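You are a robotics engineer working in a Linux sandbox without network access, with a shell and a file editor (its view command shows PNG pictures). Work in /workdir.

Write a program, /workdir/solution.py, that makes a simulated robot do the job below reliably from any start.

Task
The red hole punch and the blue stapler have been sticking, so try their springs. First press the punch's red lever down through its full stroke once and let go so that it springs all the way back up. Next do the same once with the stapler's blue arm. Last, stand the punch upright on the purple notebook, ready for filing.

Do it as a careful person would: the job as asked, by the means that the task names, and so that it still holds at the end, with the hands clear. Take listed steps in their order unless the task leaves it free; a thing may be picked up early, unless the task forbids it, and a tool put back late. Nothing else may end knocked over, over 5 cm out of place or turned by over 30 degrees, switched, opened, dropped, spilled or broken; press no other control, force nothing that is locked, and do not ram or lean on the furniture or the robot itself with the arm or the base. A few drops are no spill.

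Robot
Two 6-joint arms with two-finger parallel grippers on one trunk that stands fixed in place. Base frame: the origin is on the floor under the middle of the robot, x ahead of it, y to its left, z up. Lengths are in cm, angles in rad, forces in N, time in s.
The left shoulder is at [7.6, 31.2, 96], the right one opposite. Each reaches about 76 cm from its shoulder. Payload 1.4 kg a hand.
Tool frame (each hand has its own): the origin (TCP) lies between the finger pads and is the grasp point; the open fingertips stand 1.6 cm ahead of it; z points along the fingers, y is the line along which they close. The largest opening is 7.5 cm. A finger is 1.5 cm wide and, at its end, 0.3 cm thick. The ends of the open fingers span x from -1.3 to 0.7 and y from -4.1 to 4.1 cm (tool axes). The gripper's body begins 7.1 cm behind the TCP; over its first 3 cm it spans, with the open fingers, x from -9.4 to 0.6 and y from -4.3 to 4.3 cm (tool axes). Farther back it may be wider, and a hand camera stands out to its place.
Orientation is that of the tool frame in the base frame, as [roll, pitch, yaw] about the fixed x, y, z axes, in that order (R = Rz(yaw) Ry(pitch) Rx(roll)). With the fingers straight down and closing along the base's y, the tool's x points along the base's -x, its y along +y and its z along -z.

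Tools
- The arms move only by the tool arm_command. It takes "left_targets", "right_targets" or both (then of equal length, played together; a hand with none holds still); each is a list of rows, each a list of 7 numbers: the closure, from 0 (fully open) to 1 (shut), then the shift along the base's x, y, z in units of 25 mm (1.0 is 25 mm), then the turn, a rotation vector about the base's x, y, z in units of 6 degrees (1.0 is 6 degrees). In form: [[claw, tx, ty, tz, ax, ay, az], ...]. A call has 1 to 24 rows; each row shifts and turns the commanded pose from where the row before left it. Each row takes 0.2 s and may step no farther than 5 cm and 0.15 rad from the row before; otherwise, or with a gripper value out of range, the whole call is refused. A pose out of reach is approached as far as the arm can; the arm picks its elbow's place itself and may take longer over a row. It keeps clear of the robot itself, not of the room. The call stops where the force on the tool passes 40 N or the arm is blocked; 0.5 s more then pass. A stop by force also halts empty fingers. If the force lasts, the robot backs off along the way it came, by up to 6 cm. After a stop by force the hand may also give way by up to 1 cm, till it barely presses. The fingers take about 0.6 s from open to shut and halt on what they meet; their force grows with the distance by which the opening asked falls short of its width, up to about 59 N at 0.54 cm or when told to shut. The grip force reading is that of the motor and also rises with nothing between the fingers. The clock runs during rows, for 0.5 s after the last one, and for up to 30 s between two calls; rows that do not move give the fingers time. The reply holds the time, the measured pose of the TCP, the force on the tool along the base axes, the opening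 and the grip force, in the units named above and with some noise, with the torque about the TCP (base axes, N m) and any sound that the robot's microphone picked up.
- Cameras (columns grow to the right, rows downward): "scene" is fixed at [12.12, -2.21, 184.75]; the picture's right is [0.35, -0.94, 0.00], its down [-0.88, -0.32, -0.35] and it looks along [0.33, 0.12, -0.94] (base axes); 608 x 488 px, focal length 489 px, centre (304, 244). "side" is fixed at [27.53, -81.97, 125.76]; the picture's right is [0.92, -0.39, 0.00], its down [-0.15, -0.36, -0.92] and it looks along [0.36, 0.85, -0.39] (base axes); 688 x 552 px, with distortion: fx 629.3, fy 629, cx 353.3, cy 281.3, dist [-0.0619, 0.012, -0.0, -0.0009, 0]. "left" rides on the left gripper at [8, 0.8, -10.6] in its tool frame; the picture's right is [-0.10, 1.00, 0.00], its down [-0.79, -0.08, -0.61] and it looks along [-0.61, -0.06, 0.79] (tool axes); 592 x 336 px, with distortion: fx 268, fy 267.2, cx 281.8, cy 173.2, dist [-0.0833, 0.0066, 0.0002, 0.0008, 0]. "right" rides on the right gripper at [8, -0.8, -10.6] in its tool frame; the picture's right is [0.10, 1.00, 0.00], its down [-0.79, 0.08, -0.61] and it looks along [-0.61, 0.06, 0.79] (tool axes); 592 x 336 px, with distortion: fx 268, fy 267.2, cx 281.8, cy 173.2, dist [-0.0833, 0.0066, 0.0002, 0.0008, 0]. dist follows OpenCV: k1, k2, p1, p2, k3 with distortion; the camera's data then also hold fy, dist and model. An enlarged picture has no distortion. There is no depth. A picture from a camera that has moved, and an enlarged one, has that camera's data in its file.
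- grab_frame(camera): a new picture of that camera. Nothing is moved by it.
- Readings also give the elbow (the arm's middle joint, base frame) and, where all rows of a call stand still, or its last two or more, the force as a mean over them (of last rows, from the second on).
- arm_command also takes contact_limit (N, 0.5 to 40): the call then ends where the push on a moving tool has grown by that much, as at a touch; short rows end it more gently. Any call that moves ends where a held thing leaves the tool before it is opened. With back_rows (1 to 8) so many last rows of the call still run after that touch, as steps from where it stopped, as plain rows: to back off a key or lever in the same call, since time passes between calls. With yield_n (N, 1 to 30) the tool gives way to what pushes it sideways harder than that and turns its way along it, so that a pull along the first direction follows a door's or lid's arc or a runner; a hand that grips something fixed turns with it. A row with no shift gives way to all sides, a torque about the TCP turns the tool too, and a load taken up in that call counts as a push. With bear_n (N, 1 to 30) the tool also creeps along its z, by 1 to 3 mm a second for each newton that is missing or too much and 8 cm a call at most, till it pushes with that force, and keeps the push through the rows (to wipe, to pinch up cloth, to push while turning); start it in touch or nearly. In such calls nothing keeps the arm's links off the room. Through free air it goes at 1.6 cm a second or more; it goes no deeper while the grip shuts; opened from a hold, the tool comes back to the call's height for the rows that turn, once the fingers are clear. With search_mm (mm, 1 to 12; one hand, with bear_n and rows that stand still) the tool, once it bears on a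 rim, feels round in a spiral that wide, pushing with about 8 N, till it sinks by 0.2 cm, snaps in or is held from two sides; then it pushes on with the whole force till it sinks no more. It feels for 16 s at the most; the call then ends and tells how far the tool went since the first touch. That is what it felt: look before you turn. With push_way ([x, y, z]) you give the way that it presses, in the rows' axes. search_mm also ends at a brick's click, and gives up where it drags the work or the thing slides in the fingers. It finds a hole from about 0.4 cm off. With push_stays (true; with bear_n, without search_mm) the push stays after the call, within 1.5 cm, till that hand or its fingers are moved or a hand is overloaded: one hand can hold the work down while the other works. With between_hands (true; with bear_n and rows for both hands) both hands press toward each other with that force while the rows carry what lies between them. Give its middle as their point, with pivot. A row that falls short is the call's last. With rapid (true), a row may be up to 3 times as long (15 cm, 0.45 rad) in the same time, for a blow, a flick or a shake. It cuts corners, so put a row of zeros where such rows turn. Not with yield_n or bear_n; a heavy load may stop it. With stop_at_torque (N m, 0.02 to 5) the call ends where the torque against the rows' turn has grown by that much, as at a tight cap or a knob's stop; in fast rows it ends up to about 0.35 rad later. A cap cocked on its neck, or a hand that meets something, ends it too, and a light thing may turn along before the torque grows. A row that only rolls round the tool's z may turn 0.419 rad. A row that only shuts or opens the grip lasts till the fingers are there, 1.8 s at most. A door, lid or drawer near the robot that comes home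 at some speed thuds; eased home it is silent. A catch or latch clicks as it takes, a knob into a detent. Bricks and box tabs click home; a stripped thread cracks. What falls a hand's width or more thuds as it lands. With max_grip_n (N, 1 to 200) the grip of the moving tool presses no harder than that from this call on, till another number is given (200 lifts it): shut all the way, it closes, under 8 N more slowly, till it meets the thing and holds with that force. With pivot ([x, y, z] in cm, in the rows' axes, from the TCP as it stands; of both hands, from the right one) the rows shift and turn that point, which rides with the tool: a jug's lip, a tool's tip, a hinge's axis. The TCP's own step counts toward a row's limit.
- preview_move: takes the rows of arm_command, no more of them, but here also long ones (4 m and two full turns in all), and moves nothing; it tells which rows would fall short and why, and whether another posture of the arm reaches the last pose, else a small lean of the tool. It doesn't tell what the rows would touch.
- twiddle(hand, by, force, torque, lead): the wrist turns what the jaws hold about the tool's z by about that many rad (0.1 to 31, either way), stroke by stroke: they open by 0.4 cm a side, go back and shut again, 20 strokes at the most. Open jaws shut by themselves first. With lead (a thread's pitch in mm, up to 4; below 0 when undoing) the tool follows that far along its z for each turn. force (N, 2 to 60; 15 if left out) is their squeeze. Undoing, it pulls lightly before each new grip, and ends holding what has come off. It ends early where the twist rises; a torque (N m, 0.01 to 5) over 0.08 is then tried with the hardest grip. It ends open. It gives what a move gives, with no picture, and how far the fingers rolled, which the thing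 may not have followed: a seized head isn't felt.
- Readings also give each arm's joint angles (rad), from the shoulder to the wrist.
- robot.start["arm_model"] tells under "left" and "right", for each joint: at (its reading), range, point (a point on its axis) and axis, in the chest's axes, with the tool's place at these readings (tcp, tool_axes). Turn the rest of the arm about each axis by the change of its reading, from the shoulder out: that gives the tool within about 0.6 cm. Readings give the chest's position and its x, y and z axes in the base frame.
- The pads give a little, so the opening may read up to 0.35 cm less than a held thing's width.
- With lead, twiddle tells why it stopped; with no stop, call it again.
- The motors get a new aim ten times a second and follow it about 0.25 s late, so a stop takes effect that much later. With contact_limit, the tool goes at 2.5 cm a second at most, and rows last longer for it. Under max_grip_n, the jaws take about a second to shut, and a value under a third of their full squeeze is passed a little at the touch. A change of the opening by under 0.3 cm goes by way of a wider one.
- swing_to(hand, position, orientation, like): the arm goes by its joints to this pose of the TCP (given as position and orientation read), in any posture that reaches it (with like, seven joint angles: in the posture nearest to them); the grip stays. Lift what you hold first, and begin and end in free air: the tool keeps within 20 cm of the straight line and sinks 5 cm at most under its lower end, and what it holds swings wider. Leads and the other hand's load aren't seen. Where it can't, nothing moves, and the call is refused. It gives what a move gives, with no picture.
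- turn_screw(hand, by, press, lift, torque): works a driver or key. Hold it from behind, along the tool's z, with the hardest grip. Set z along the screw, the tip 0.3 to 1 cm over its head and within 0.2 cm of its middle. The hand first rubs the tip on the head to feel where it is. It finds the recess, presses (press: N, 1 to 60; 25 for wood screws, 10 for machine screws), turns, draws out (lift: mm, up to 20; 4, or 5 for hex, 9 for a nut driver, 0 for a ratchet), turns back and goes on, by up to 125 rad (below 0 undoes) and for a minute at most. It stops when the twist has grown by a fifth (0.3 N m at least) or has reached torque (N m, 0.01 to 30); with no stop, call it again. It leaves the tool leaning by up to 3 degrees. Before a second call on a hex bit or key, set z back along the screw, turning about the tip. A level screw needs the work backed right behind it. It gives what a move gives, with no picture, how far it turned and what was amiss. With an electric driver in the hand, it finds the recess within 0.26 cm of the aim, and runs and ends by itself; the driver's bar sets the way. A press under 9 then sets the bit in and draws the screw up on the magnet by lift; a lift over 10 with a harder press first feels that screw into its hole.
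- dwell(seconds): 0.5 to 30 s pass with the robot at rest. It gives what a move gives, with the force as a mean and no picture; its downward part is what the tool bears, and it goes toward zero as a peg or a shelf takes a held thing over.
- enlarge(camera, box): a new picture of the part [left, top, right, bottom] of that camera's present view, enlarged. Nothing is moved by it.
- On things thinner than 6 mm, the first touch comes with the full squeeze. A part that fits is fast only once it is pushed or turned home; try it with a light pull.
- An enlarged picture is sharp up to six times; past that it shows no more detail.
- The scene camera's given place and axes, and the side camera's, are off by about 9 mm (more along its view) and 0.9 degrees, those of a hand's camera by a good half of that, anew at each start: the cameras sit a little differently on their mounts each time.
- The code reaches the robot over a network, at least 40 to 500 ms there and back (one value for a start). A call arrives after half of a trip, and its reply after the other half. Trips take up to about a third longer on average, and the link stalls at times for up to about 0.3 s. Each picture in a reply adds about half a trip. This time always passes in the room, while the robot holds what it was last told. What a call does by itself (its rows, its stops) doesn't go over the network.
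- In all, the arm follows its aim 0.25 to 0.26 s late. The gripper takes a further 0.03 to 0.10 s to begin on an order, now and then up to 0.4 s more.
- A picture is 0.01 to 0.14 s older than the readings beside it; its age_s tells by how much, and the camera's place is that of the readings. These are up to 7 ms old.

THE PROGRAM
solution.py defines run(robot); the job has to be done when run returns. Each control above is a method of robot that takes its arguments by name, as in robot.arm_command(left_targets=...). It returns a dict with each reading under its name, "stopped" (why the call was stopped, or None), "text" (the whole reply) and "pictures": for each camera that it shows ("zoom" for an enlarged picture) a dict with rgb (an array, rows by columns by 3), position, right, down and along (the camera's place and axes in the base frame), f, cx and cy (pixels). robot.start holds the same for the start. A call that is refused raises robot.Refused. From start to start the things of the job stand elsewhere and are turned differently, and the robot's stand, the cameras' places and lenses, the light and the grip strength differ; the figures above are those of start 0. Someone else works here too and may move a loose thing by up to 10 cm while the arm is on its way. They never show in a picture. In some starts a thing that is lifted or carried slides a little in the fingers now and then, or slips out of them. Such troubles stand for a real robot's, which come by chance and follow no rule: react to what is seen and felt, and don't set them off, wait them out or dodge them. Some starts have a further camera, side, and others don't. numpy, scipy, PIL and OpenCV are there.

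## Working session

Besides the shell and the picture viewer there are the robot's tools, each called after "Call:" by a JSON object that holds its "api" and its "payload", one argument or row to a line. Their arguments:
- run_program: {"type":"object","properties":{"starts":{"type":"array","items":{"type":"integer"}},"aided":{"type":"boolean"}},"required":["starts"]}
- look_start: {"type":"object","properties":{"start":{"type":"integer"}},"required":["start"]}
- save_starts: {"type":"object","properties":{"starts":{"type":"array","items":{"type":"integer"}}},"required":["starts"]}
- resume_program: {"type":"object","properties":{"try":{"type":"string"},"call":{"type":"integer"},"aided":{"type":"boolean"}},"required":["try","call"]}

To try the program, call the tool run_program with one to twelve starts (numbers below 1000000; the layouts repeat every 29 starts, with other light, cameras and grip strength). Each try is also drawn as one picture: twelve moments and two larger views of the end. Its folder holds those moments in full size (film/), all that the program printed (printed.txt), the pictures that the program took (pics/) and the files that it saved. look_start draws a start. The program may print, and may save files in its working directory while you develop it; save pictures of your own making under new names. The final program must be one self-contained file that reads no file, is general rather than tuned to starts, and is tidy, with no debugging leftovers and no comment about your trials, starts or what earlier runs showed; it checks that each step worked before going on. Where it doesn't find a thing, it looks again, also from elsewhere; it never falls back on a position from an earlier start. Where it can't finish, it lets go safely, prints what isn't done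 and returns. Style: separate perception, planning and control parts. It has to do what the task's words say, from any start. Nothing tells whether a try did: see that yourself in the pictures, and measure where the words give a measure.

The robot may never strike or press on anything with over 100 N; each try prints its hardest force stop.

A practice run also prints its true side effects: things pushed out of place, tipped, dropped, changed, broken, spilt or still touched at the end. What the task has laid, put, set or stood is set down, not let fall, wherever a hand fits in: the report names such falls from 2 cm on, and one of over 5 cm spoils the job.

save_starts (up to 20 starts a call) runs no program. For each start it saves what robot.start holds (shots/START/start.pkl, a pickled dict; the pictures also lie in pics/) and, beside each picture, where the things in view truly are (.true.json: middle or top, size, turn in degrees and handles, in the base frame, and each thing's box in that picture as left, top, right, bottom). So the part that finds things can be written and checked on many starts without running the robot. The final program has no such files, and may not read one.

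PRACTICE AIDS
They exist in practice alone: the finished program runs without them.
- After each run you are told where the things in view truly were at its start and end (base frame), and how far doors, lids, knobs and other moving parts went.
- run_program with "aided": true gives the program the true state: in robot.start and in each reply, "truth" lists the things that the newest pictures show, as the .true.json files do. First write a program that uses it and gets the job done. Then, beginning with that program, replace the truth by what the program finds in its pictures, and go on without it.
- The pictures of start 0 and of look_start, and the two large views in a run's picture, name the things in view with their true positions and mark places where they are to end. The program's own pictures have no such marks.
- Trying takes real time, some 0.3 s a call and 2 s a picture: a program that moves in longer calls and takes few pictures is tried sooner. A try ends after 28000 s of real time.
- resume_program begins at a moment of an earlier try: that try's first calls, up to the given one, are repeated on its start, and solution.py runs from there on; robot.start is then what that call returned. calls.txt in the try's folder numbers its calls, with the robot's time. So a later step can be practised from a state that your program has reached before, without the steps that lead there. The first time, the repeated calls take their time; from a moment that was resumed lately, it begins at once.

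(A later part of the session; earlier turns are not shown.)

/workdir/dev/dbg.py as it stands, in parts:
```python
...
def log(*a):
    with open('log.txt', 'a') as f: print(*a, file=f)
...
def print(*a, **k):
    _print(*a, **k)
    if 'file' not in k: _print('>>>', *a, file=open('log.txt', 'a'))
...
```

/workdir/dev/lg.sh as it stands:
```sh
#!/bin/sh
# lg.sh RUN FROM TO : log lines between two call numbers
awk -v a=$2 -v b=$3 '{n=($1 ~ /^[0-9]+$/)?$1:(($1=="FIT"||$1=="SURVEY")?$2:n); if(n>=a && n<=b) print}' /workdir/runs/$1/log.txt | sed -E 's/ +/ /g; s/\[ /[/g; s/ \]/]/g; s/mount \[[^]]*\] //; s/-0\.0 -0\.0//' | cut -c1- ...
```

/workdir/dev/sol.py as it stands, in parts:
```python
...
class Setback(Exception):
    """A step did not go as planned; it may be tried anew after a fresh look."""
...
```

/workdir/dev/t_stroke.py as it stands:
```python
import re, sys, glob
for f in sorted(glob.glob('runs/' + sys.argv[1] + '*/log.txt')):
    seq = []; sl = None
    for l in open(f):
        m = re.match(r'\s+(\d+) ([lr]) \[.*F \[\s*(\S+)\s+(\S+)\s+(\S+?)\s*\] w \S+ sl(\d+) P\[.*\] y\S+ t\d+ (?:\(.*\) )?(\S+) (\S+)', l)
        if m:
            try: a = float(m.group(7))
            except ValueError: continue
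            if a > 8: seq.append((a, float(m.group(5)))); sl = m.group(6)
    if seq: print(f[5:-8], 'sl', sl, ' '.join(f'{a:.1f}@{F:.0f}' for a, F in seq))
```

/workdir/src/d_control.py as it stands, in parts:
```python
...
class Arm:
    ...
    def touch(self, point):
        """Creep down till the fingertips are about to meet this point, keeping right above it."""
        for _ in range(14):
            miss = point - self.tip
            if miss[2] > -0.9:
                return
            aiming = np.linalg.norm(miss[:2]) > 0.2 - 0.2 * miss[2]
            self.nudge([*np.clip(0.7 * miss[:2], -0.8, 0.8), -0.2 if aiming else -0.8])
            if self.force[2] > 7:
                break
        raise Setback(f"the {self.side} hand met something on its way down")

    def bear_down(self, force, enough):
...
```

```bash
cd /workdir && sh dev/lg.sh 055_start371 5 60 | grep -v "^FIT.*m 0\.[0-8]" | cut -c1-150; python3 dev/t_stroke.py 055
```

```text
 5 r swing -> [22.07 -52.18 102.93] F [3.3 -3.6 3.5] w 7.49 sl75 P[65.4, 28.2, 81.9] y-173 t0  
SURVEY 7 hole punch [64.64 30.33 79.99] y-174 m0.99; stapler [63.19 12.28 80.] y-90 m0.97; notebook [60.7 -19.36 79.96] y97 m0.98; off [0. 0. 0.] fron
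PLAN left slope 55 y_z 0.00 x0
 8 l swing -> [52.45 29.48 102.75] F [-5. 0.5 -2.2] w 7.49 sl43 P[65.4, 28.2, 81.9] y-173 t0  
 9 l swing -> [53.05 29.56 93.31] F [-1.2 -0.6 0.1] w 7.49 sl55 P[65.4, 28.2, 81.9] y-173 t0  
FIT 10 hole punch [65.97 28.22 78.61] yaw -173.4 ang 0.0 skew [-1.58 -2.8 1.81] m 0.97 c 34 d [1.32 -2.11 -1.38] ERR [0.57 0.02 -1.39] -0.4
 11 l [0. 0. 0.] -> [53.03 29.57 93.29] F [0.6 0.2 0.8] w 0.0 sl55 P[65.4, 28.2, 81.9] y-173 t0  
 12 l [11.25 1.75 -2.87] -> [64.05 31.24 90.23] F [-10.6 -0.2 -2.7] w 0.0 sl59 P[65.4, 28.2, 81.9] y-173 t0  
FIT 13 hole punch [65.05 28.34 78.04] yaw -173.1 ang 0.0 skew [-1.78 -5.11 2.11] m 0.99 c 33 d [-0.92 0.12 -0.57] ERR [-0.35 0.14 -1.96] -0.1
 14 l [-0.43 0.13 -0.8] -> [63.69 31.38 88.58] F [9.4 -0.6 0.3] w 0.0 sl59 P[65.4, 28.2, 81.9] y-173 t0  
 15 l [-0.17 0.03 -0.8] -> [63.69 31.38 88.27] F [6.4 -0. 1.] w 0.0 sl58 P[65.4, 28.2, 81.9] y-173 t0  
 16 l [-0.18 0.03 -0.8] -> [63.64 31.39 88.13] F [8.2 -0.2 2.8] w 0.0 sl58 P[65.4, 28.2, 81.9] y-173 t0  
 17 l [-0.15 0.03 -0.8] -> [63.62 31.44 88.] F [7.2 -0.5 3.8] w 0.0 sl57 P[65.4, 28.2, 81.9] y-173 t0 0.8 -0.0 
 18 l [-0.15 -0.01 -0.8] -> [63.61 31.55 87.67] F [6.2 -0. 5.2] w 0.0 sl57 P[65.4, 28.2, 81.9] y-173 t0 3.2 -0.0 
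 19 l [-0.15 -0.09 -0.8] -> [63.63 31.56 87.41] F [4.3 -0.4 7.] w 0.0 sl56 P[65.4, 28.2, 81.9] y-173 t0 5.3 -0.0 
 20 l [-0.18 -0.1 -0.8] -> [63.58 31.58 87.2] F [4.2 -0.1 7.7] w 0.0 sl55 P[65.4, 28.2, 81.9] y-173 t0 6.6 -0.0 
 21 l [1.38 -0.09 7.31] -> [63.87 31.24 91.43] F [-4.7 0.1 -0.2] w 0.0 sl61 P[65.4, 28.2, 81.9] y-173 t0  
>>> Trying again: the left hand met something on its way down
 22 l [0. 0. 5.07] -> [63.59 31.24 90.36] F [2.9 -0.3 -2.4] w 0.0 sl63 P[65.4, 28.2, 81.9] y-173 t0  
 23 l [0. 0. 6.14] -> [64.29 31.24 92.36] F [1.5 0.4 -0.5] w 0.0 sl59 P[65.4, 28.2, 81.9] y-173 t0  
 24 l [0. 0. 4.14] -> [64. 31.28 92.95] F [-4.7 0. 0.5] w 0.0 sl59 P[65.4, 28.2, 81.9] y-173 t0  
 25 l [0. 0. 3.55] -> [63.88 31.28 94.32] F [-5.4 -0.2 0.4] w 0.0 sl58 P[65.4, 28.2, 81.9] y-173 t0  
 26 l swing -> [63.33 31.25 106.48] F [-0.2 -0.5 -0.5] w 0.0 sl45 P[65.4, 28.2, 81.9] y-173 t0  
 27 l swing -> [22.09 52.11 102.51] F [1.4 -0.5 -2.] w 0.0 sl75 P[65.4, 28.2, 81.9] y-173 t0  
 28 l [0. 0. 0.] -> [21.89 51.83 102.43] F [-0.6 -1.7 -3.8] w 7.49 sl76 P[65.4, 28.2, 81.9] y-173 t0  
SURVEY 30 hole punch [65.98 28.22 79.99] y-174 m0.99; stapler [64.51 10.16 80.] y-90 m0.97; notebook [62.03 -21.47 79.96] y97 m0.98; off [1.32 -2.11 0
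PLAN left slope 55 y_z 0.00 x0
 31 l swing -> [53.76 27.83 102.93] F [-0.9 0.6 -1.4] w 7.49 sl43 P[65.4, 28.2, 81.9] y-173 t0  
 32 l swing -> [54.3 27.9 93.23] F [0.5 0.3 1.7] w 7.49 sl55 P[65.4, 28.2, 81.9] y-173 t0  
FIT 33 hole punch [66.03 28.07 78.56] yaw -174.5 ang 0.0 skew [-1.65 -2.46 1.12] m 0.96 c 28 d [0.04 -0.14 -1.43] ERR [0.63 -0.13 -1.44] -1.5
 34 l [0. 0. 0.] -> [54.3 27.93 93.22] F [-1.8 -0. 0.] w 0.0 sl55 P[65.4, 28.2, 81.9] y-173 t0  
 35 l [10.1 3.3 -2.85] -> [64.27 31.08 90.28] F [-5.3 -0.6 -2.4] w 0.0 sl58 P[65.4, 28.2, 81.9] y-173 t0  
FIT 36 hole punch [65.02 28.28 78.02] yaw -174.0 ang 0.0 skew [-1.75 -5.19 1.38] m 0.99 c 31 d [-1. 0.21 -0.54] ERR [-0.38 0.08 -1.98] -1.0
 37 l [-0.58 0.23 -0.8] -> [63.54 31.29 88.26] F [4.9 -0.9 -0.9] w 0.0 sl59 P[65.4, 28.2, 81.9] y-173 t0  
 38 l [-0.05 0.08 -0.8] -> [63.79 31.39 88.24] F [9.2 -0.4 0.8] w 0.0 sl58 P[65.4, 28.2, 81.9] y-173 t0  
 39 l [-0.24 0.01 -0.8] -> [63.77 31.39 88.13] F [7.7 -0.3 2.4] w 0.0 sl57 P[65.4, 28.2, 81.9] y-173 t0  
 40 l [-0.24 0.01 -0.8] -> [63.77 31.41 87.97] F [7.9 -0.2 3.7] w 0.0 sl56 P[65.4, 28.2, 81.9] y-173 t0 0.7 -0.0 
 41 l [-0.26 -0. -0.8] -> [63.72 31.5 87.73] F [5.5 0.1 4.8] w 0.0 sl55 P[65.4, 28.2, 81.9] y-173 t0 2.4 -0.0 
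 42 l [-0.23 -0.06 -0.8] -> [63.72 31.52 87.43] F [4.4 0.1 6.2] w 0.0 sl55 P[65.4, 28.2, 81.9] y-173 t0 4.7 -0.0 
 43 l [-0.24 -0.08 -0.8] -> [63.7 31.57 87.21] F [4.1 0. 7.] w 0.0 sl54 P[65.4, 28.2, 81.9] y-173 t0 6.1 -0.0 
 44 l [1.77 -0.2 7.24] -> [64.27 31.19 91.78] F [0.3 0.1 1.3] w 0.0 sl60 P[65.4, 28.2, 81.9] y-173 t0  
>>> Trying again: the left hand met something on its way down
 45 l [0. 0. 4.72] -> [64.69 31.23 92.77] F [2. -0.7 -1.] w 0.0 sl58 P[65.4, 28.2, 81.9] y-173 t0  
 46 l [0. 0. 3.73] -> [63.81 31.19 90.98] F [2.5 0.4 -2.3] w 0.0 sl62 P[65.4, 28.2, 81.9] y-173 t0  
 47 l [0. 0. 5.52] -> [63.79 31.21 92.09] F [1.3 -0.2 -0.7] w 0.0 sl61 P[65.4, 28.2, 81.9] y-173 t0  
 48 l [0. 0. 4.41] -> [63.71 31.18 92.03] F [4.1 0.8 -2.6] w 0.0 sl61 P[65.4, 28.2, 81.9] y-173 t0  
 49 l swing -> [63.43 31.21 105.19] F [-4.2 0.4 -0.8] w 0.0 sl47 P[65.4, 28.2, 81.9] y-173 t0  
 50 l swing -> [22.29 52.46 103.19] F [1.1 0.1 0.6] w 0.0 sl73 P[65.4, 28.2, 81.9] y-173 t0  
 51 l [0. 0. 0.] -> [21.85 51.78 102.61] F [-2.5 -4.1 -4.7] w 7.46 sl75 P[65.4, 28.2, 81.9] y-173 t0  
SURVEY 53 hole punch [66.02 28.14 79.99] y-174 m0.99; stapler [64.53 10.09 80.] y-90 m0.97; notebook [62.07 -21.53 79.96] y98 m0.98; off [1.35 -2.19 0
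CARRY left d75/m35/u2.2 [60.02 22.14 80.] yaw -150
 54 l swing -> [54.38 30.65 105.45] F [-2.5 1.2 1.2] w 7.46 sl25 P[65.4, 28.2, 81.9] y-173 t0  
 55 l swing -> [55.27 30.57 95.67] F [-3.2 0.4 1.3] w 7.46 sl37 P[65.4, 28.2, 81.9] y-173 t0  
FIT 56 hole punch [66.42 28.23 78.1] yaw -172.9 ang 0.0 skew [-1.44 -2.12 2.93] m 0.97 c 29 d [0.41 0.09 -1.9] ERR [1.02 0.03 -1.9] 0.1
 57 l [0. 0. 0.] -> [55.22 30.59 95.59] F [1.2 -0.3 1.6] w 6.05 sl37 P[65.4, 28.2, 81.9] y-173 t0  
 58 l [2.7 -0.03 -7.03] -> [57.52 30.58 88.21] F [-5.7 0. 1.3] w 6.05 sl40 P[65.4, 28.2, 81.9] y-173 t0  
FIT 59 hole punch [66.56 28.26 78.27] yaw -172.4 ang 0.0 skew [-1.39 -2.22 3.18] m 0.96 c 27 d [0.13 0.02 0.17] ERR [1.16 0.06 -1.73] 0.6
 60 l [2.65 0. -1.12] -> [60.27 30.49 87.09] F [-7.6 -0.1 2.4] w 6.05 sl39 P[65.4, 28.2, 81.9] y-173 t0  
055_start143 sl 52 8.9@10 12.3@11 14.7@12 16.0@15 16.0@17 16.0@19
055_start370 sl 46 11.0@12 12.9@14 16.0@15 16.0@18 16.0@20
055_start371 sl 67 10.9@10 12.3@9 14.9@12 16.0@15 16.0@17
055_start372 sl 56 11.2@11 13.7@13 15.5@13 16.0@16 16.0@20
055_start373 sl 73 9.8@7 12.1@10 14.8@10 16.0@14 16.0@16 16.0@17
055_start374 sl 57 10.9@9 12.1@9 14.4@10 16.0@14 16.0@16 16.0@18
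055_start375 sl 56 10.5@10 13.8@10 14.4@11 16.0@15 16.0@17 16.0@21
055_start376 sl 67 9.3@6 11.5@8 14.8@12 16.0@12 16.0@17 16.0@17
055_start377 sl 72 10.1@6 15.3@10 16.0@13 16.0@15 16.0@17
055_start378 sl 63 9.6@7 13.0@10 14.2@11 16.0@16 16.0@18 16.0@20
055_start379 sl 51 10.8@11 13.5@12 15.9@13 16.0@17 16.0@20
055_start380 sl 71 9.2@8 13.3@10 15.9@10 16.0@13 16.0@16 16.0@18
```

View /workdir/runs/055_start371/film.png

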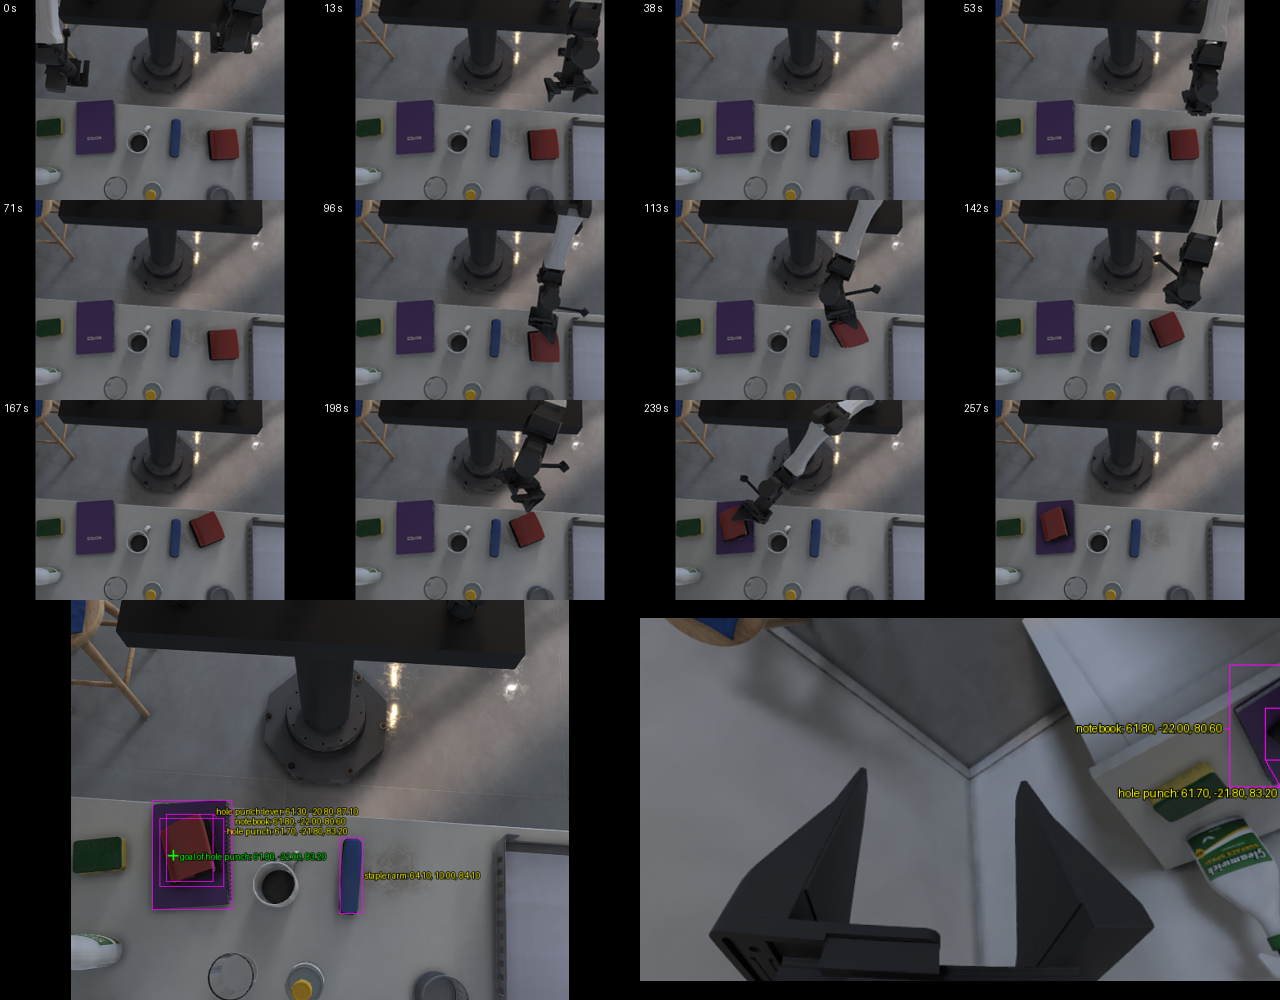

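```bash
cd /workdir && grep "^FIT" runs/055_start371/log.txt | grep -v "m 0\.[0-8]" | sed -E 's/ +/ /g; s/\[ /[/g; s/ \]/]/g' | cut -c1-175 | head -30; cat > dev/t_touch.py <<'E'
import re, sys, glob, pickle
exec(open('dev/sol.py').read())
out = []
for f in sorted(sum((glob.glob(f'runs/{p}*/log.txt') for p in sys.argv[1:]), [])):
    last = {}; done = set()
    for l in open(f):
        m = re.match(r'FIT (\d+) (hole punch|stapler) \[\s*(\S+)\s+(\S+)\s+(\S+?)\s*\].* m (\S+)', l)
        if m: last[m.group(2)] = float(m.group(5))
        m = re.match(r'\s+(\d+) ([lr]) \[.*-> \[\s*(\S+)\s+(\S+)\s+(\S+?)\s*\] F .* w (\S+) sl(\d+) P\[.*\] y\S+ t\d+ (?:\(.*\) )?(\S+) (\S+)', l)
        if m and float(m.group(6)) < 0.1:
            try: a, b = float(m.group(8)), float(m.group(9))
            except ValueError: continue
            tip = float(m.group(5)) - 1.6 * np.sin(np.radians(float(m.group(7))))
            if a > 1 and 'p' not in done: done.add('p'); out.append((tip + a * 0.105 - 7.0 - last['hole punch'], 'punch', f[5:-8], m.group(7)))
            if b > 1 and 's' not in done: done.add('s'); out.append((tip + b * 0.175 - 5.8 - last['stapler'], 'stapler', f[5:-8], m.group(7)))
for k in ('punch', 'stapler'):
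    v = sorted(o for o in out if o[1] == k); print(k, len(v), np.round(np.percentile([o[0] for o in v], [0, 5, 25, 50, 75, 95, 100]), 2), [(round(o[0], 1), o[2], o[3]) for o in v[-4:]])
E
python3 dev/t_touch.py 037 042 046 048 054 055
```

```text
FIT 10 hole punch [65.97 28.22 78.61] yaw -173.4 ang 0.0 skew [-1.58 -2.8 1.81] m 0.97 c 34 mount [-0.15 -0.34 1.04] d [1.32 -2.11 -1.38] ERR [0.57 0.02 -1.39] -0.4
FIT 13 hole punch [65.05 28.34 78.04] yaw -173.1 ang 0.0 skew [-1.78 -5.11 2.11] m 0.99 c 33 mount [-0.15 -0.34 1.04] d [-0.92 0.12 -0.57] ERR [-0.35 0.14 -1.96] -0.1
FIT 33 hole punch [66.03 28.07 78.56] yaw -174.5 ang 0.0 skew [-1.65 -2.46 1.12] m 0.96 c 28 mount [-0.12 -0.36 1.02] d [0.04 -0.14 -1.43] ERR [0.63 -0.13 -1.44] -1.5
FIT 36 hole punch [65.02 28.28 78.02] yaw -174.0 ang 0.0 skew [-1.75 -5.19 1.38] m 0.99 c 31 mount [-0.12 -0.36 1.02] d [-1. 0.21 -0.54] ERR [-0.38 0.08 -1.98] -1.0
FIT 56 hole punch [66.42 28.23 78.1] yaw -172.9 ang 0.0 skew [-1.44 -2.12 2.93] m 0.97 c 29 mount [-0.11 -0.47 1.03] d [0.41 0.09 -1.9] ERR [1.02 0.03 -1.9] 0.1
FIT 59 hole punch [66.56 28.26 78.27] yaw -172.4 ang 0.0 skew [-1.39 -2.22 3.18] m 0.96 c 27 mount [-0.11 -0.47 1.03] d [0.13 0.02 0.17] ERR [1.16 0.06 -1.73] 0.6
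FIT 61 hole punch [66.58 28.21 78.42] yaw -172.2 ang 0.0 skew [-1.44 -2.42 3.46] m 0.96 c 28 mount [-0.11 -0.47 1.03] d [0.02 -0.05 0.15] ERR [1.18 0.01 -1.58] 0.8
FIT 91 hole punch [60.26 21.67 78.88] yaw -155.5 ang 0.0 skew [-2.05 -2.63 1.11] m 0.98 c 19 mount [-0.17 -0.33 1.03] d [-0.56 -0.27 -1.12] ERR [0.06 -0.23 -1.12] -0.5
FIT 94 hole punch [60.22 21.8 79.3] yaw -155.5 ang 0.0 skew [-1.82 -3.31 1.21] m 0.99 c 81 mount [-0.17 -0.33 1.03] d [-0.04 0.12 0.42] ERR [0.02 -0.1 -0.7] -0.5
FIT 99 hole punch [60.19 21.8 79.3] yaw -155.4 ang 0.0 skew [-2.02 -3.6 1.39] m 0.99 c 70 mount [-0.17 -0.33 1.03] d [-0.03 -0. 0.] ERR [-0.01 -0.1 -0.7] -0.4
FIT 108 hole punch [60.04 21.75 79.09] yaw -155.4 ang 17.8 skew [-2.52 -4.53 1.7] m 0.99 c 70 mount [-0.17 -0.33 1.03] d [-0.18 -0.04 -0.21] ERR [-0.16 -0.15 -0.91] -0.4
FIT 108 hole punch [60.09 21.75 79.13] yaw -155.5 ang 18.8 skew [-2.8 -4.66 1.62] m 0.99 c 64 mount [-0.17 -0.33 1.03] d [-0.14 -0.05 -0.17] ERR [-0.11 -0.15 -0.87] -0.5
FIT 112 hole punch [60.32 21.57 79.03] yaw -154.8 ang 1.1 skew [-2.57 -3.14 1.83] m 0.98 c 12 mount [-0.15 -0.35 1.04] d [0.09 -0.22 -0.27] ERR [0.12 -0.33 -0.97] 0.2
FIT 112 hole punch [60.35 21.51 79.07] yaw -154.8 ang 1.6 skew [-2.86 -3.32 1.88] m 0.98 c 16 mount [-0.15 -0.35 1.04] d [0.12 -0.28 -0.23] ERR [0.15 -0.39 -0.93] 0.2
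FIT 120 stapler [64.58 10.9 79.36] yaw -89.6 ang -0.0 skew [-0.15 -2.91 2.05] m 0.97 c 31 mount [-0.08 -0.43 1.07] d [0.08 0.77 -0.63] ERR [0.58 0.9 -0.64] 0.4
FIT 120 stapler [64.87 13.68 78.8] yaw -61.4 ang 0.0 skew [-2.35 3.27 22.63] m 0.95 c 153 mount [-0.08 -0.43 1.07] d [0.37 3.54 -1.2] ERR [0.87 3.68 -1.2] 28.6
FIT 120 stapler [67.37 11.4 79.77] yaw 92.4 ang 0.0 skew [5.71 -12.94 1.41] m 0.96 c 59 mount [-0.08 -0.43 1.07] d [2.87 1.27 -0.23] ERR [3.37 1.4 -0.23] -177.6
FIT 123 stapler [64.67 10.38 79.65] yaw -89.7 ang -0.0 skew [-1.13 -2.92 2.6] m 0.97 c 26 mount [-0.08 -0.43 1.07] d [0.09 -0.53 0.28] ERR [0.67 0.38 -0.35] 0.3
FIT 128 stapler [64.62 10.46 79.62] yaw -89.9 ang -0.0 skew [-1.01 -3.17 2.83] m 0.97 c 31 mount [-0.08 -0.43 1.07] d [-0.05 0.08 -0.02] ERR [0.62 0.46 -0.38] 0.1
FIT 134 stapler [64.36 10.54 79.15] yaw -89.5 ang 7.9 skew [0.47 -2.61 2.84] m 0.97 c 24 mount [-0.08 -0.43 1.07] d [-0.31 0.16 -0.49] ERR [0.36 0.54 -0.85] 0.5
FIT 134 stapler [64.35 10.55 79.25] yaw -89.6 ang 8.3 skew [0.09 -2.99 2.89] m 0.97 c 21 mount [-0.08 -0.43 1.07] d [-0.32 0.17 -0.39] ERR [0.35 0.55 -0.75] 0.4
FIT 138 stapler [64.59 10.73 79.36] yaw -89.4 ang -0.4 skew [-0.05 -2.75 2.75] m 0.97 c 30 mount [-0.13 -0.43 1.03] d [-0.08 0.35 -0.29] ERR [0.59 0.73 -0.64] 0.6
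FIT 138 stapler [64.65 10.72 79.53] yaw -89.5 ang 0.0 skew [-0.3 -3.2 2.78] m 0.96 c 37 mount [-0.13 -0.43 1.03] d [-0.03 0.35 -0.12] ERR [0.65 0.72 -0.47] 0.5
FIT 146 hole punch [61.38 21.53 78.38] yaw -154.9 ang -0.0 skew [-1.02 -1.21 1.18] m 0.98 c 18 mount [-0.18 -0.41 1.03] d [0.58 -0.43 -1.61] ERR [1.18 -0.37 -1.62] 0.1
FIT 151 hole punch [61.41 21.44 78.74] yaw -154.9 ang -0.0 skew [-1.63 -3.27 1.38] m 0.94 c 42 mount [-0.18 -0.41 1.03] d [0.09 0.09 -0.1] ERR [1.21 -0.46 -1.26] 0.1
FIT 159 hole punch [61.83 -21.2 95.55] yaw -159.7 ang -0.0 skew [-5.68 -3.68 2.36] m 0.95 c 49 mount [-0.18 -0.41 1.03] d [0.2 -0.06 0.25] ERR [1.83 -0.4 -0.85] 0.3
FIT 159 notebook [63.8 -21.91 78.98] yaw 97.4 ang 0.0 skew [-2.28 -2.47 1.33] m 1.00 c 2 mount [-0.18 -0.41 1.03] d [1.72 -0.45 -0.42] ERR [2. 0.09 -1.02] 179.4
punch 63 [-0.12  0.16  0.34  0.5   0.68  0.95  1.62] [(np.float64(1.0), '054_start55', '57'), (np.float64(1.0), '054_start84', '62'), (np.float64(1.0), '055_start378', '62'), (np.float64(1.6), '055_start371', '57')]
stapler 62 [0.04 0.25 0.38 0.45 0.53 0.63 0.95] [(np.float64(0.6), '054_start24', '52'), (np.float64(0.6), '037_start247', '59'), (np.float64(0.7), '048_start24', '51'), (np.float64(1.0), '055_start378', '63')]
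```

```bash
cd /workdir && cat src/b_perception.py
```

```text
# ============================================================================ perception

TOP_HEIGHT = 80.0
WORK_AREA = np.array([[30.0, -70.0], [100.0, 70.0]])
GOOD_MATCH, FAIR_MATCH = 0.78, 0.6
FACING_TRUST, MOST_OFFSET, MOST_SKEW = 6.0, 4.5, 12 * DEG
CLUTTER_HEIGHT, BROAD_CLUTTER_HEIGHT = 10.5, 7.0

Doubt = namedtuple("Doubt", "place height yaw lever skew")
SURVEY_DOUBT = Doubt(4.0, 0.05, 15 * DEG, 1e-4, 1e-4)
FIRST_DOUBT = Doubt(3.0, 0.6, 5 * DEG, 1e-4, 3 * DEG)
CLOSE_DOUBT = Doubt(0.6, 0.4, 3 * DEG, 1e-4, 1.5 * DEG)
HELD_DOUBT = Doubt(1.0, 0.5, 10 * DEG, 1e-4, 6 * DEG)
by_cost = attrgetter("cost")


class View:
    """A picture freed of distortion and colour cast, with its camera.

    For a hand camera, tool is the hand's pose as read, and shift corrects the camera's mount.
    """

    def __init__(self, picture, tool=None, opening=0.0, shift=(0, 0, 0)):
        focal = picture["f"]
        self.lens = np.array([[focal, 0, picture["cx"] - 0.5],
                              [0, picture.get("fy", focal), picture["cy"] - 0.5], [0, 0, 1]])
        rgb = np.asarray(picture["rgb"], np.float32) / 255
        if picture.get("dist") is not None:
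            rgb = cv2.undistort(rgb, self.lens, np.asarray(picture["dist"], float))
        rgb = cv2.GaussianBlur(rgb, (0, 0), 1.0)
        grey = rgb[np.ptp(rgb, axis=2) <= 0.3 * rgb.max(2)]
        if len(grey):
            tint = np.maximum(np.median(grey, 0), 1e-3)
            rgb *= tint.mean() / tint
        self.rgb = rgb
        self.hsv = cv2.cvtColor(rgb, cv2.COLOR_RGB2HSV)
        axes = np.column_stack([picture["right"], picture["down"], picture["along"]])
        self.pose = pose(Rotation.from_matrix(axes).as_matrix(), picture["position"])
        self.tool = tool
        self.hidden = np.ones(rgb.shape[:2], bool)
        self.hidden[2:-2, 2:-2] = False
        if tool is not None:
            self.pose = shifted(self.pose, tool[:3, :3] @ shift)
            own = [piece for side in (-1, 1) for piece in self.slices(finger_points(opening, side))]
            gripper = self.draw([apply(tool, piece) for piece in own + [RAIL]])
            self.hidden |= ndimage.binary_dilation(gripper, iterations=6)

    @staticmethod
    def slices(finger):
        """A finger's points as convex pieces, each between two neighbouring cross-sections."""
        levels = np.unique(finger[:, 2])
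        return [finger[(finger[:, 2] >= low) & (finger[:, 2] <= high)] for low, high in zip(levels, levels[1:])]

    def without(self, thing):
        """This view, with all that the thing covers counted as hidden."""
        corners = apply(thing.pose, np.vstack(thing.shape.coloured(0) + thing.shape.black))
        away = ndimage.distance_transform_edt(~self.draw([corners], self.skewed(thing.skew)))
        view = copy(self)
        view.hidden = self.hidden | (away < 2 + 0.6 * self.pixels_per_cm(thing.position))
        return view

    def skewed(self, skew):
        """The camera's pose if the hand is turned by skew from its reading."""
        if self.tool is None:
            return self.pose
        return turn_about(turn_by(skew), self.tool[:3, 3]) @ self.pose

    def project(self, points, camera=None):
        camera = self.pose if camera is None else camera
        local = (np.asarray(points, float) - camera[:3, 3]) @ camera[:3, :3]
        return local[..., :2] / np.maximum(local[..., 2:], 0.5) * np.diag(self.lens)[:2] + self.lens[:2, 2]

    def on_plane(self, pixels, height):
        """Where the rays through these pixels meet a level plane."""
        rays = np.column_stack([pixels, np.ones(len(pixels))]) @ np.linalg.inv(self.lens).T @ self.pose[:3, :3].T
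        return self.pose[:3, 3] + rays * (height - self.pose[2, 3]) / np.minimum(rays[:, 2:], -1e-3)

    def pixels_per_cm(self, point):
        return self.lens[0, 0] / max((point - self.pose[:3, 3]) @ self.pose[:3, 2], 5.0)

    def draw(self, pieces, camera=None):
        canvas = np.zeros(self.hidden.shape, np.uint8)
        for piece in pieces:
            corners = np.clip(self.project(piece, camera), -1e4, 1e4).round().astype(np.int32)
            cv2.fillConvexPoly(canvas, cv2.convexHull(corners), 1)
        return canvas > 0

    def blobs(self, shape):
        """Masks of the patches that have the shape's colour, the largest first; hidden parts join them."""
        hue, saturation, value = np.moveaxis(self.hsv, 2, 0)
        chroma = saturation * value
        mask = (np.abs(wrap((hue - shape.hue) * DEG)) < 22 * DEG) & (saturation > 0.22) & (chroma > 0.02)
        if mask.any():
            mask &= chroma > 0.3 * np.percentile(chroma[mask], 60)
        mask = ndimage.binary_opening(mask, np.ones((3, 3)))
        labels = ndimage.label(mask | ndimage.binary_erosion(self.hidden, iterations=2))[0] * mask
        sizes = np.bincount(labels.ravel())[1:]
        return [labels == k + 1 for k in np.argsort(-sizes)[:5] if sizes[k] > 40]


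def border(mask, skip=None, most=None):
    """Pixels along the border of a mask, without those under skip."""
    rings = cv2.findContours(mask.astype(np.uint8), cv2.RETR_LIST, cv2.CHAIN_APPROX_NONE)[0]
    points = np.vstack([np.zeros((0, 2), int)] + [ring[:, 0] for ring in rings if len(ring) > 20])
    if skip is not None:
        points = points[~skip[points[:, 1], points[:, 0]]]
    return points[::1 + len(points) // most if most else 1].astype(float)


def signed_distance(mask):
    """How far each cell lies outside the mask; negative inside."""
    return ndimage.distance_transform_edt(~mask) - ndimage.distance_transform_edt(mask)


def outside_by(points, corners):
    """How far each pixel lies outside the convex hull of the corners; negative inside."""
    hull = corners[cv2.convexHull(corners.astype(np.float32), returnPoints=False)[:, 0]]
    edges = np.roll(hull, -1, 0) - hull
    normals = edges[:, ::-1] * [1, -1] / (np.hypot(*edges.T)[:, None] + 1e-9)
    return (points @ normals.T - (hull * normals).sum(1)).max(1)


class Outline:
    """The borders of a thing's coloured and black parts in one view, to fit its shape to."""

    def __init__(self, view, shape, near):
        self.view, self.shape = view, shape
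        self.scale = view.pixels_per_cm(near)
        centre = view.project(near)[::-1]
        blobs = [blob for blob in view.blobs(shape)
                 if np.hypot(*(np.argwhere(blob) - centre).T).min() < 14 * self.scale]
        self.mask = np.zeros_like(view.hidden)
        for blob in blobs:
            if blob.sum() > 0.15 * blobs[0].sum():
                self.mask |= ndimage.binary_fill_holes(blob)
        if blobs and len(shape.coloured(0)) == 1:
            hull = cv2.convexHull(cv2.findNonZero(np.uint8(self.mask)))
            self.mask = cv2.fillConvexPoly(np.uint8(self.mask), hull, 1) > 0
        self.coloured = border(self.mask, view.hidden, 160)
        self.black = np.zeros((0, 2))
        if shape.black and blobs:
            away = ndimage.distance_transform_edt(~self.mask)
            value = view.hsv[..., 2]
            around = (away > 0) & (away < 5 * self.scale)
            dark = ndimage.binary_opening(value < 0.52 * np.percentile(value[around], 75), iterations=2)
            whole = ndimage.binary_propagation(away < 4, mask=dark | (away < 4))
            disc = cv2.getStructuringElement(cv2.MORPH_ELLIPSE, (2 * int(0.5 * self.scale) + 1,) * 2)
            whole = ndimage.binary_fill_holes(cv2.morphologyEx(np.uint8(whole), cv2.MORPH_CLOSE, disc))
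            self.black = border(whole, view.hidden | (away < 6) | (away > 8 * self.scale), 120)

    def misses(self, values):
        """Distances in cm of the border points from the outline at these values."""
        body, camera = pose(turn(Z, values[3]), values[:3]), self.view.skewed(values[5:])
        camera = np.linalg.inv(body) @ camera
        parts = ((self.coloured, self.shape.coloured(values[4]) + self.shape.chrome), (self.black, self.shape.black))
        return np.concatenate([np.min([outside_by(points, self.view.project(piece, camera)) for piece in pieces], 0)
                               for points, pieces in parts if len(points)]) / self.scale

    def fit(self, guess, spread):
        """The best pose near a guess that is this doubtful."""
        if len(self.coloured) < 25:
            return replace(guess, match=0.0, cost=np.inf)
        prior = np.r_[guess.position, guess.yaw, guess.angle, guess.skew]
        doubt = np.repeat(spread, (2, 1, 1, 1, 3))
        coloured = np.arange(len(self.coloured) + len(self.black)) < len(self.coloured)

        def residuals(steps, reach):
            misses = self.misses(prior + steps * doubt)
            softened = np.sign(misses) * np.sqrt(np.log1p((misses / reach) ** 2))
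            weights = np.where(coloured, 1.0, 0.7 if reach < 1 else 0.0)
            return np.r_[softened * weights * min(reach, 0.5) * 5, steps]

        def settle(start, *reaches):
            steps = np.r_[start.position - guess.position, np.zeros(5)] / doubt
            for reach in reaches:
                result = least_squares(residuals, steps, args=(reach,), max_nfev=20, ftol=1e-4,
                                       jac=lambda at, r: slopes(residuals, at, 1e-3 / np.maximum(doubt, 0.1), r))
                steps = result.x
            return self.judged(prior + steps * doubt, result.cost)

        return min(settle(guess, 2.0, 0.4, 0.12), settle(guess, 2.0, 0.12), settle(guess, 0.4, 0.12),
                   settle(self.centred(guess), 2.0, 0.4, 0.12), key=by_cost)

    def fit_each_way(self, guess, spread):
        """A fit for each way that the thing may be facing."""
        return [self.fit(replace(guess, yaw=guess.yaw + k * np.pi / 2), spread)
                for k in range(4 if self.shape.lever else 2)]

    def patches(self, thing):
        """Where the thing's colour is seen, mirrorings aside, and where it would be with the thing in this pose."""
        drawn, chrome = (self.view.draw([apply(thing.pose, piece) for piece in pieces], self.view.skewed(thing.skew))
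                         for pieces in (self.shape.coloured(thing.angle), self.shape.chrome))
        counted = ~self.view.hidden & (drawn | ~ndimage.binary_dilation(chrome, iterations=2))
        return self.mask & counted, drawn & counted

    def centred(self, guess):
        """The guess, shifted till the middle of its colour is where the picture has it."""
        for _ in range(2):
            patches = self.patches(guess)
            if all(patch.any() for patch in patches):
                middles = np.array([ndimage.center_of_mass(patch)[::-1] for patch in patches])
                seen, drawn = self.view.on_plane(middles, guess.position[2] + 0.75 * self.shape.size[2])
                guess = replace(guess, position=guess.position + seen - drawn)
        return guess

    def judged(self, values, cost):
        """The thing at these values, with how well it covers its colour in the picture."""
        found = Thing(self.shape, values[:3], wrap(values[3]), values[4], values[5:])
        seen, drawn = self.patches(found)
        match = (drawn & seen).sum() / max(seen.sum() + 0.5 * (drawn & ~seen).sum(), 1)
        return replace(found, match=match, cost=cost + 200 * (1 - match))


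def slopes(function, at, deltas, *args):
    """Jacobian by forward differences."""
    here = function(at, *args)
    return np.column_stack([(function(at + step, *args) - here) / step.sum() for step in np.diag(deltas)])


def spot(view, shape):
    """Rough pose of the patch that best suits the shape's colour and size, or None."""
    best, least = None, 1.0
    for blob in view.blobs(shape):
        ring = view.on_plane(border(blob), TOP_HEIGHT + 0.75 * shape.size[2])[:, :2]
        if not len(ring):
            continue
        middle, sides, angle = cv2.minAreaRect(ring.astype(np.float32))
        misfit = abs(np.log(max(sides[0] * sides[1], 1e-3) / (shape.size[0] * shape.size[1])))
        if misfit < least and (WORK_AREA[0] < middle).all() and (middle < WORK_AREA[1]).all():
            best, least = Thing(shape, np.array([*middle, TOP_HEIGHT]), angle * DEG), misfit
    return best


def locate(view, rough, facing=None):
    """Pose of a thing standing on the top; where the picture leaves it open, it has the facing given."""
    doubt = SURVEY_DOUBT if view.tool is None else SURVEY_DOUBT._replace(skew=FIRST_DOUBT.skew)
    fits = Outline(view, rough.shape, rough.position).fit_each_way(rough, doubt)
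    return min(fits, key=lambda fit: fit.cost - (0 if facing is None else FACING_TRUST * np.cos(fit.yaw - facing)))


def find_near(view, thing):
    """A thing that may have been moved by a hand's width since it was seen, or None."""
    outline = Outline(view, thing.shape, thing.position)
    found = outline.fit(thing, FIRST_DOUBT._replace(place=2.0, height=1.5))
    if found.match < GOOD_MATCH:
        fits = [outline.fit(replace(thing, position=thing.position + shift), FIRST_DOUBT._replace(yaw=10 * DEG))
                for shift in grid((-7, 0, 7), (-7, 0, 7), [0])]
        fits = [fit for fit in fits if fit.match > 0.88 and np.linalg.norm(fit.skew - thing.skew) < 6 * DEG
                and np.linalg.norm(fit.position - thing.position) < 13]
        found = max([found, *fits], key=lambda fit: fit.match)
    return found if found.match > GOOD_MATCH else None


def find_held(view, expected):
    """The punch in the hand whose view this is, near the expected pose; its lean goes into the skew."""
    level = pose(turn(Z, yaw_of(expected)))
    skew = gap(expected, level)[1]
    position = apply(turn_about(turn_by(skew), view.tool[:3, 3]), expected[:3, 3])
    return Outline(view, PUNCH, position).fit(Thing(PUNCH, position, yaw_of(expected), skew=skew), HELD_DOUBT)


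def mount_shift(views):
    """Correction of a hand camera's place, from where it sees the open fingertips.

    The views are from different places; what is dark in all of them is taken for fingers.
    """
    view = views[-1]
    light = np.max([each.hsv[..., 2] / np.median(each.hsv[..., 2]) for each in views], 0)
    apexes = apply(view.tool, grid([0.7], (-3.85, 3.85), [1.55]))
    seen = []
    for u, v in view.project(apexes).astype(int):
        window = light[v - 28:v + 50, u - 28:u + 28]
        labels, count = ndimage.label(window < np.percentile(window, (8, 70)).mean())
        if not count:
            return None
        rows, columns = np.nonzero(labels == 1 + np.argmax(np.bincount(labels.ravel())[1:]))
        seen.append([u - 28 + columns[rows <= rows.min() + 2].mean(), v - 28.5 + rows.min()])
    result = least_squares(lambda shift: (view.project(apexes - view.tool[:3, :3] @ shift) - seen).ravel(), np.zeros(3))
    return result.x if np.abs(result.fun).max() < 2.0 and np.linalg.norm(result.x) < 2.2 else None


def camera_offset(offsets):
    """How far off the scene camera is, from close looks; a lone large offset is that of a thing since moved."""
    agreed = [each for each in offsets if sum(np.linalg.norm(each - other) < 2.5 for other in offsets) > 1]
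    small = [each for each in offsets if np.linalg.norm(each) < MOST_OFFSET]
    return np.median(agreed or small or [np.zeros(3)], 0)


class Scene:
    """The things, and where the top is bare, from one view from above."""

    CELL = 0.4

    def __init__(self, view, things, offset=np.zeros(3)):
        self.things = {thing.shape: thing for thing in things}
        self.offset = offset
        punch = self.things[PUNCH]
        if self.things[NOTEBOOK].covers(punch.position):
            raised = view.on_plane(view.project([punch.position]), TOP_HEIGHT + NOTEBOOK.size[2])[0]
            self.things[PUNCH] = replace(punch, position=raised)
        xs, ys = (np.arange(low, high, self.CELL) for low, high in WORK_AREA.T)
        cells = np.stack(np.meshgrid(xs, ys, [TOP_HEIGHT], indexing="ij"), -1)[:, :, 0]
        pixels = view.project(cells).astype(np.float32)

        def from_above(image):
            return cv2.remap(np.float32(image), pixels, None, cv2.INTER_LINEAR)

        pieces = [apply(thing.pose, piece) for thing in things
                  for piece in thing.shape.coloured(0) + thing.shape.black]
        known = ndimage.binary_dilation(from_above(view.draw(pieces)) > 0, iterations=3)
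        seen = from_above(~view.hidden) > 0.99
        shade = np.log(from_above(view.rgb) + 0.01)
        slope = np.stack(np.gradient(shade, self.CELL, axis=(0, 1)))
        self.front = self.front_edge(slope[0], seen & ~known, cells, things)
        behind = cells[..., 0] - np.polyval(self.front, cells[..., 1])
        ring = ndimage.binary_dilation(known, iterations=8) & ~known & seen & (behind > 1)
        edges = np.linalg.norm(slope, axis=(0, 3))
        plain = (np.abs(shade - np.median(shade[ring], 0)).max(2) < 0.4) & (edges < 0.34) & seen
        labels, _ = ndimage.label(ndimage.binary_opening((plain | known) & (behind > 0.8), iterations=2))
        bare = np.isin(labels, labels[known & (labels > 0)])
        labels, _ = ndimage.label(ndimage.binary_opening(~bare & (behind > 1.6)))
        clutter = (np.bincount(labels.ravel()) * self.CELL ** 2 > 6)[labels] & (labels > 0)
        broad = ndimage.maximum_filter(ndimage.minimum_filter(clutter, int(16 / self.CELL)), int(19 / self.CELL))
        fringe = ndimage.maximum_filter(broad, int(7 / self.CELL))
        slim = ndimage.binary_propagation(clutter & ~fringe, mask=clutter & ~broad)
        self.clutter = [(height, self.CELL * signed_distance(mask))
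                        for height, mask in ((CLUTTER_HEIGHT, slim), (BROAD_CLUTTER_HEIGHT, clutter)) if mask.any()]

    @staticmethod
    def front_edge(slope, usable, cells, things):
        """The line x = a y + b of the top's front edge: the first long edge in front of the things."""
        contrast = np.where(usable, np.linalg.norm(slope, axis=2), np.nan)
        xs, ys = cells[:, 0, 0], cells[0, :, 1]
        places = np.array([thing.position for thing in things])
        columns = np.flatnonzero((ys > places[:, 1].min() - 10) & (ys < places[:, 1].max() + 10))
        lines = []
        for lean, row in product(np.linspace(-0.1, 0.1, 21), np.flatnonzero(xs < places[:, 0].min() - 1)):
            rows = np.clip(np.round(row + lean * (columns - columns.mean())).astype(int), 0, len(xs) - 1)
            along = contrast[rows, columns]
            if np.isfinite(along).mean() > 0.3:
                lines.append((np.nanpercentile(along, 35), xs[row], lean))
        strong = [line for line in lines if line[0] > 0.1]
        if not strong:
            return np.array([0, places[:, 0].min() - 4])
        nearest = max(line[1] for line in strong)
        _, x, lean = max(line for line in strong if line[1] > nearest - 1.2)
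        return np.array([lean, x - lean * ys[columns].mean()])

    def __getitem__(self, shape):
        thing = self.things[shape]
        return replace(thing, position=thing.position + self.offset)

    def __setitem__(self, shape, thing):
        self.things[shape] = replace(thing, position=thing.position - self.offset)

    def from_clutter(self, points):
        """Distance from whatever else stands on the top; broad things, such as trays, are taken to be lower."""
        cells = (((points - self.offset)[..., :2] - WORK_AREA[0]) / self.CELL).round().astype(int)
        distance = np.full(points.shape[:-1], np.inf)
        for height, level in self.clutter:
            rows, columns = np.moveaxis(np.clip(cells, 0, np.array(level.shape) - 1), -1, 0)
            distance = np.minimum(distance, np.maximum(points[..., 2] - TOP_HEIGHT - height, level[rows, columns]))
        return distance

    def from_edge(self, points):
        """How far behind the top's front edge the points lie."""
        local = points - self.offset
        return local[..., 0] - np.polyval(self.front, local[..., 1])
```

```bash
cd /workdir && python3 - <<'E'
def sub(path, old, new):
    s = open(path).read(); assert s.count(old) == 1, (path, old, s.count(old)); open(path, 'w').write(s.replace(old, new))
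C = '/workdir/src/d_control.py'
sub(C, '''        """Creep down till the fingertips are about to meet this point, keeping right above it."""
''', '''        """Creep down, keeping right above this point, till the fingertips are at it or bear on something near it."""
''')
sub(C, '''        raise Setback(f"the {self.side} hand met something on its way down")
''', '''        if self.tip[2] - point[2] > 2.0:
            raise Setback(f"the {self.side} hand met something on its way down")
''')
E
sh dev/build.sh dev/dbg.py
```

```text
(no output)
```

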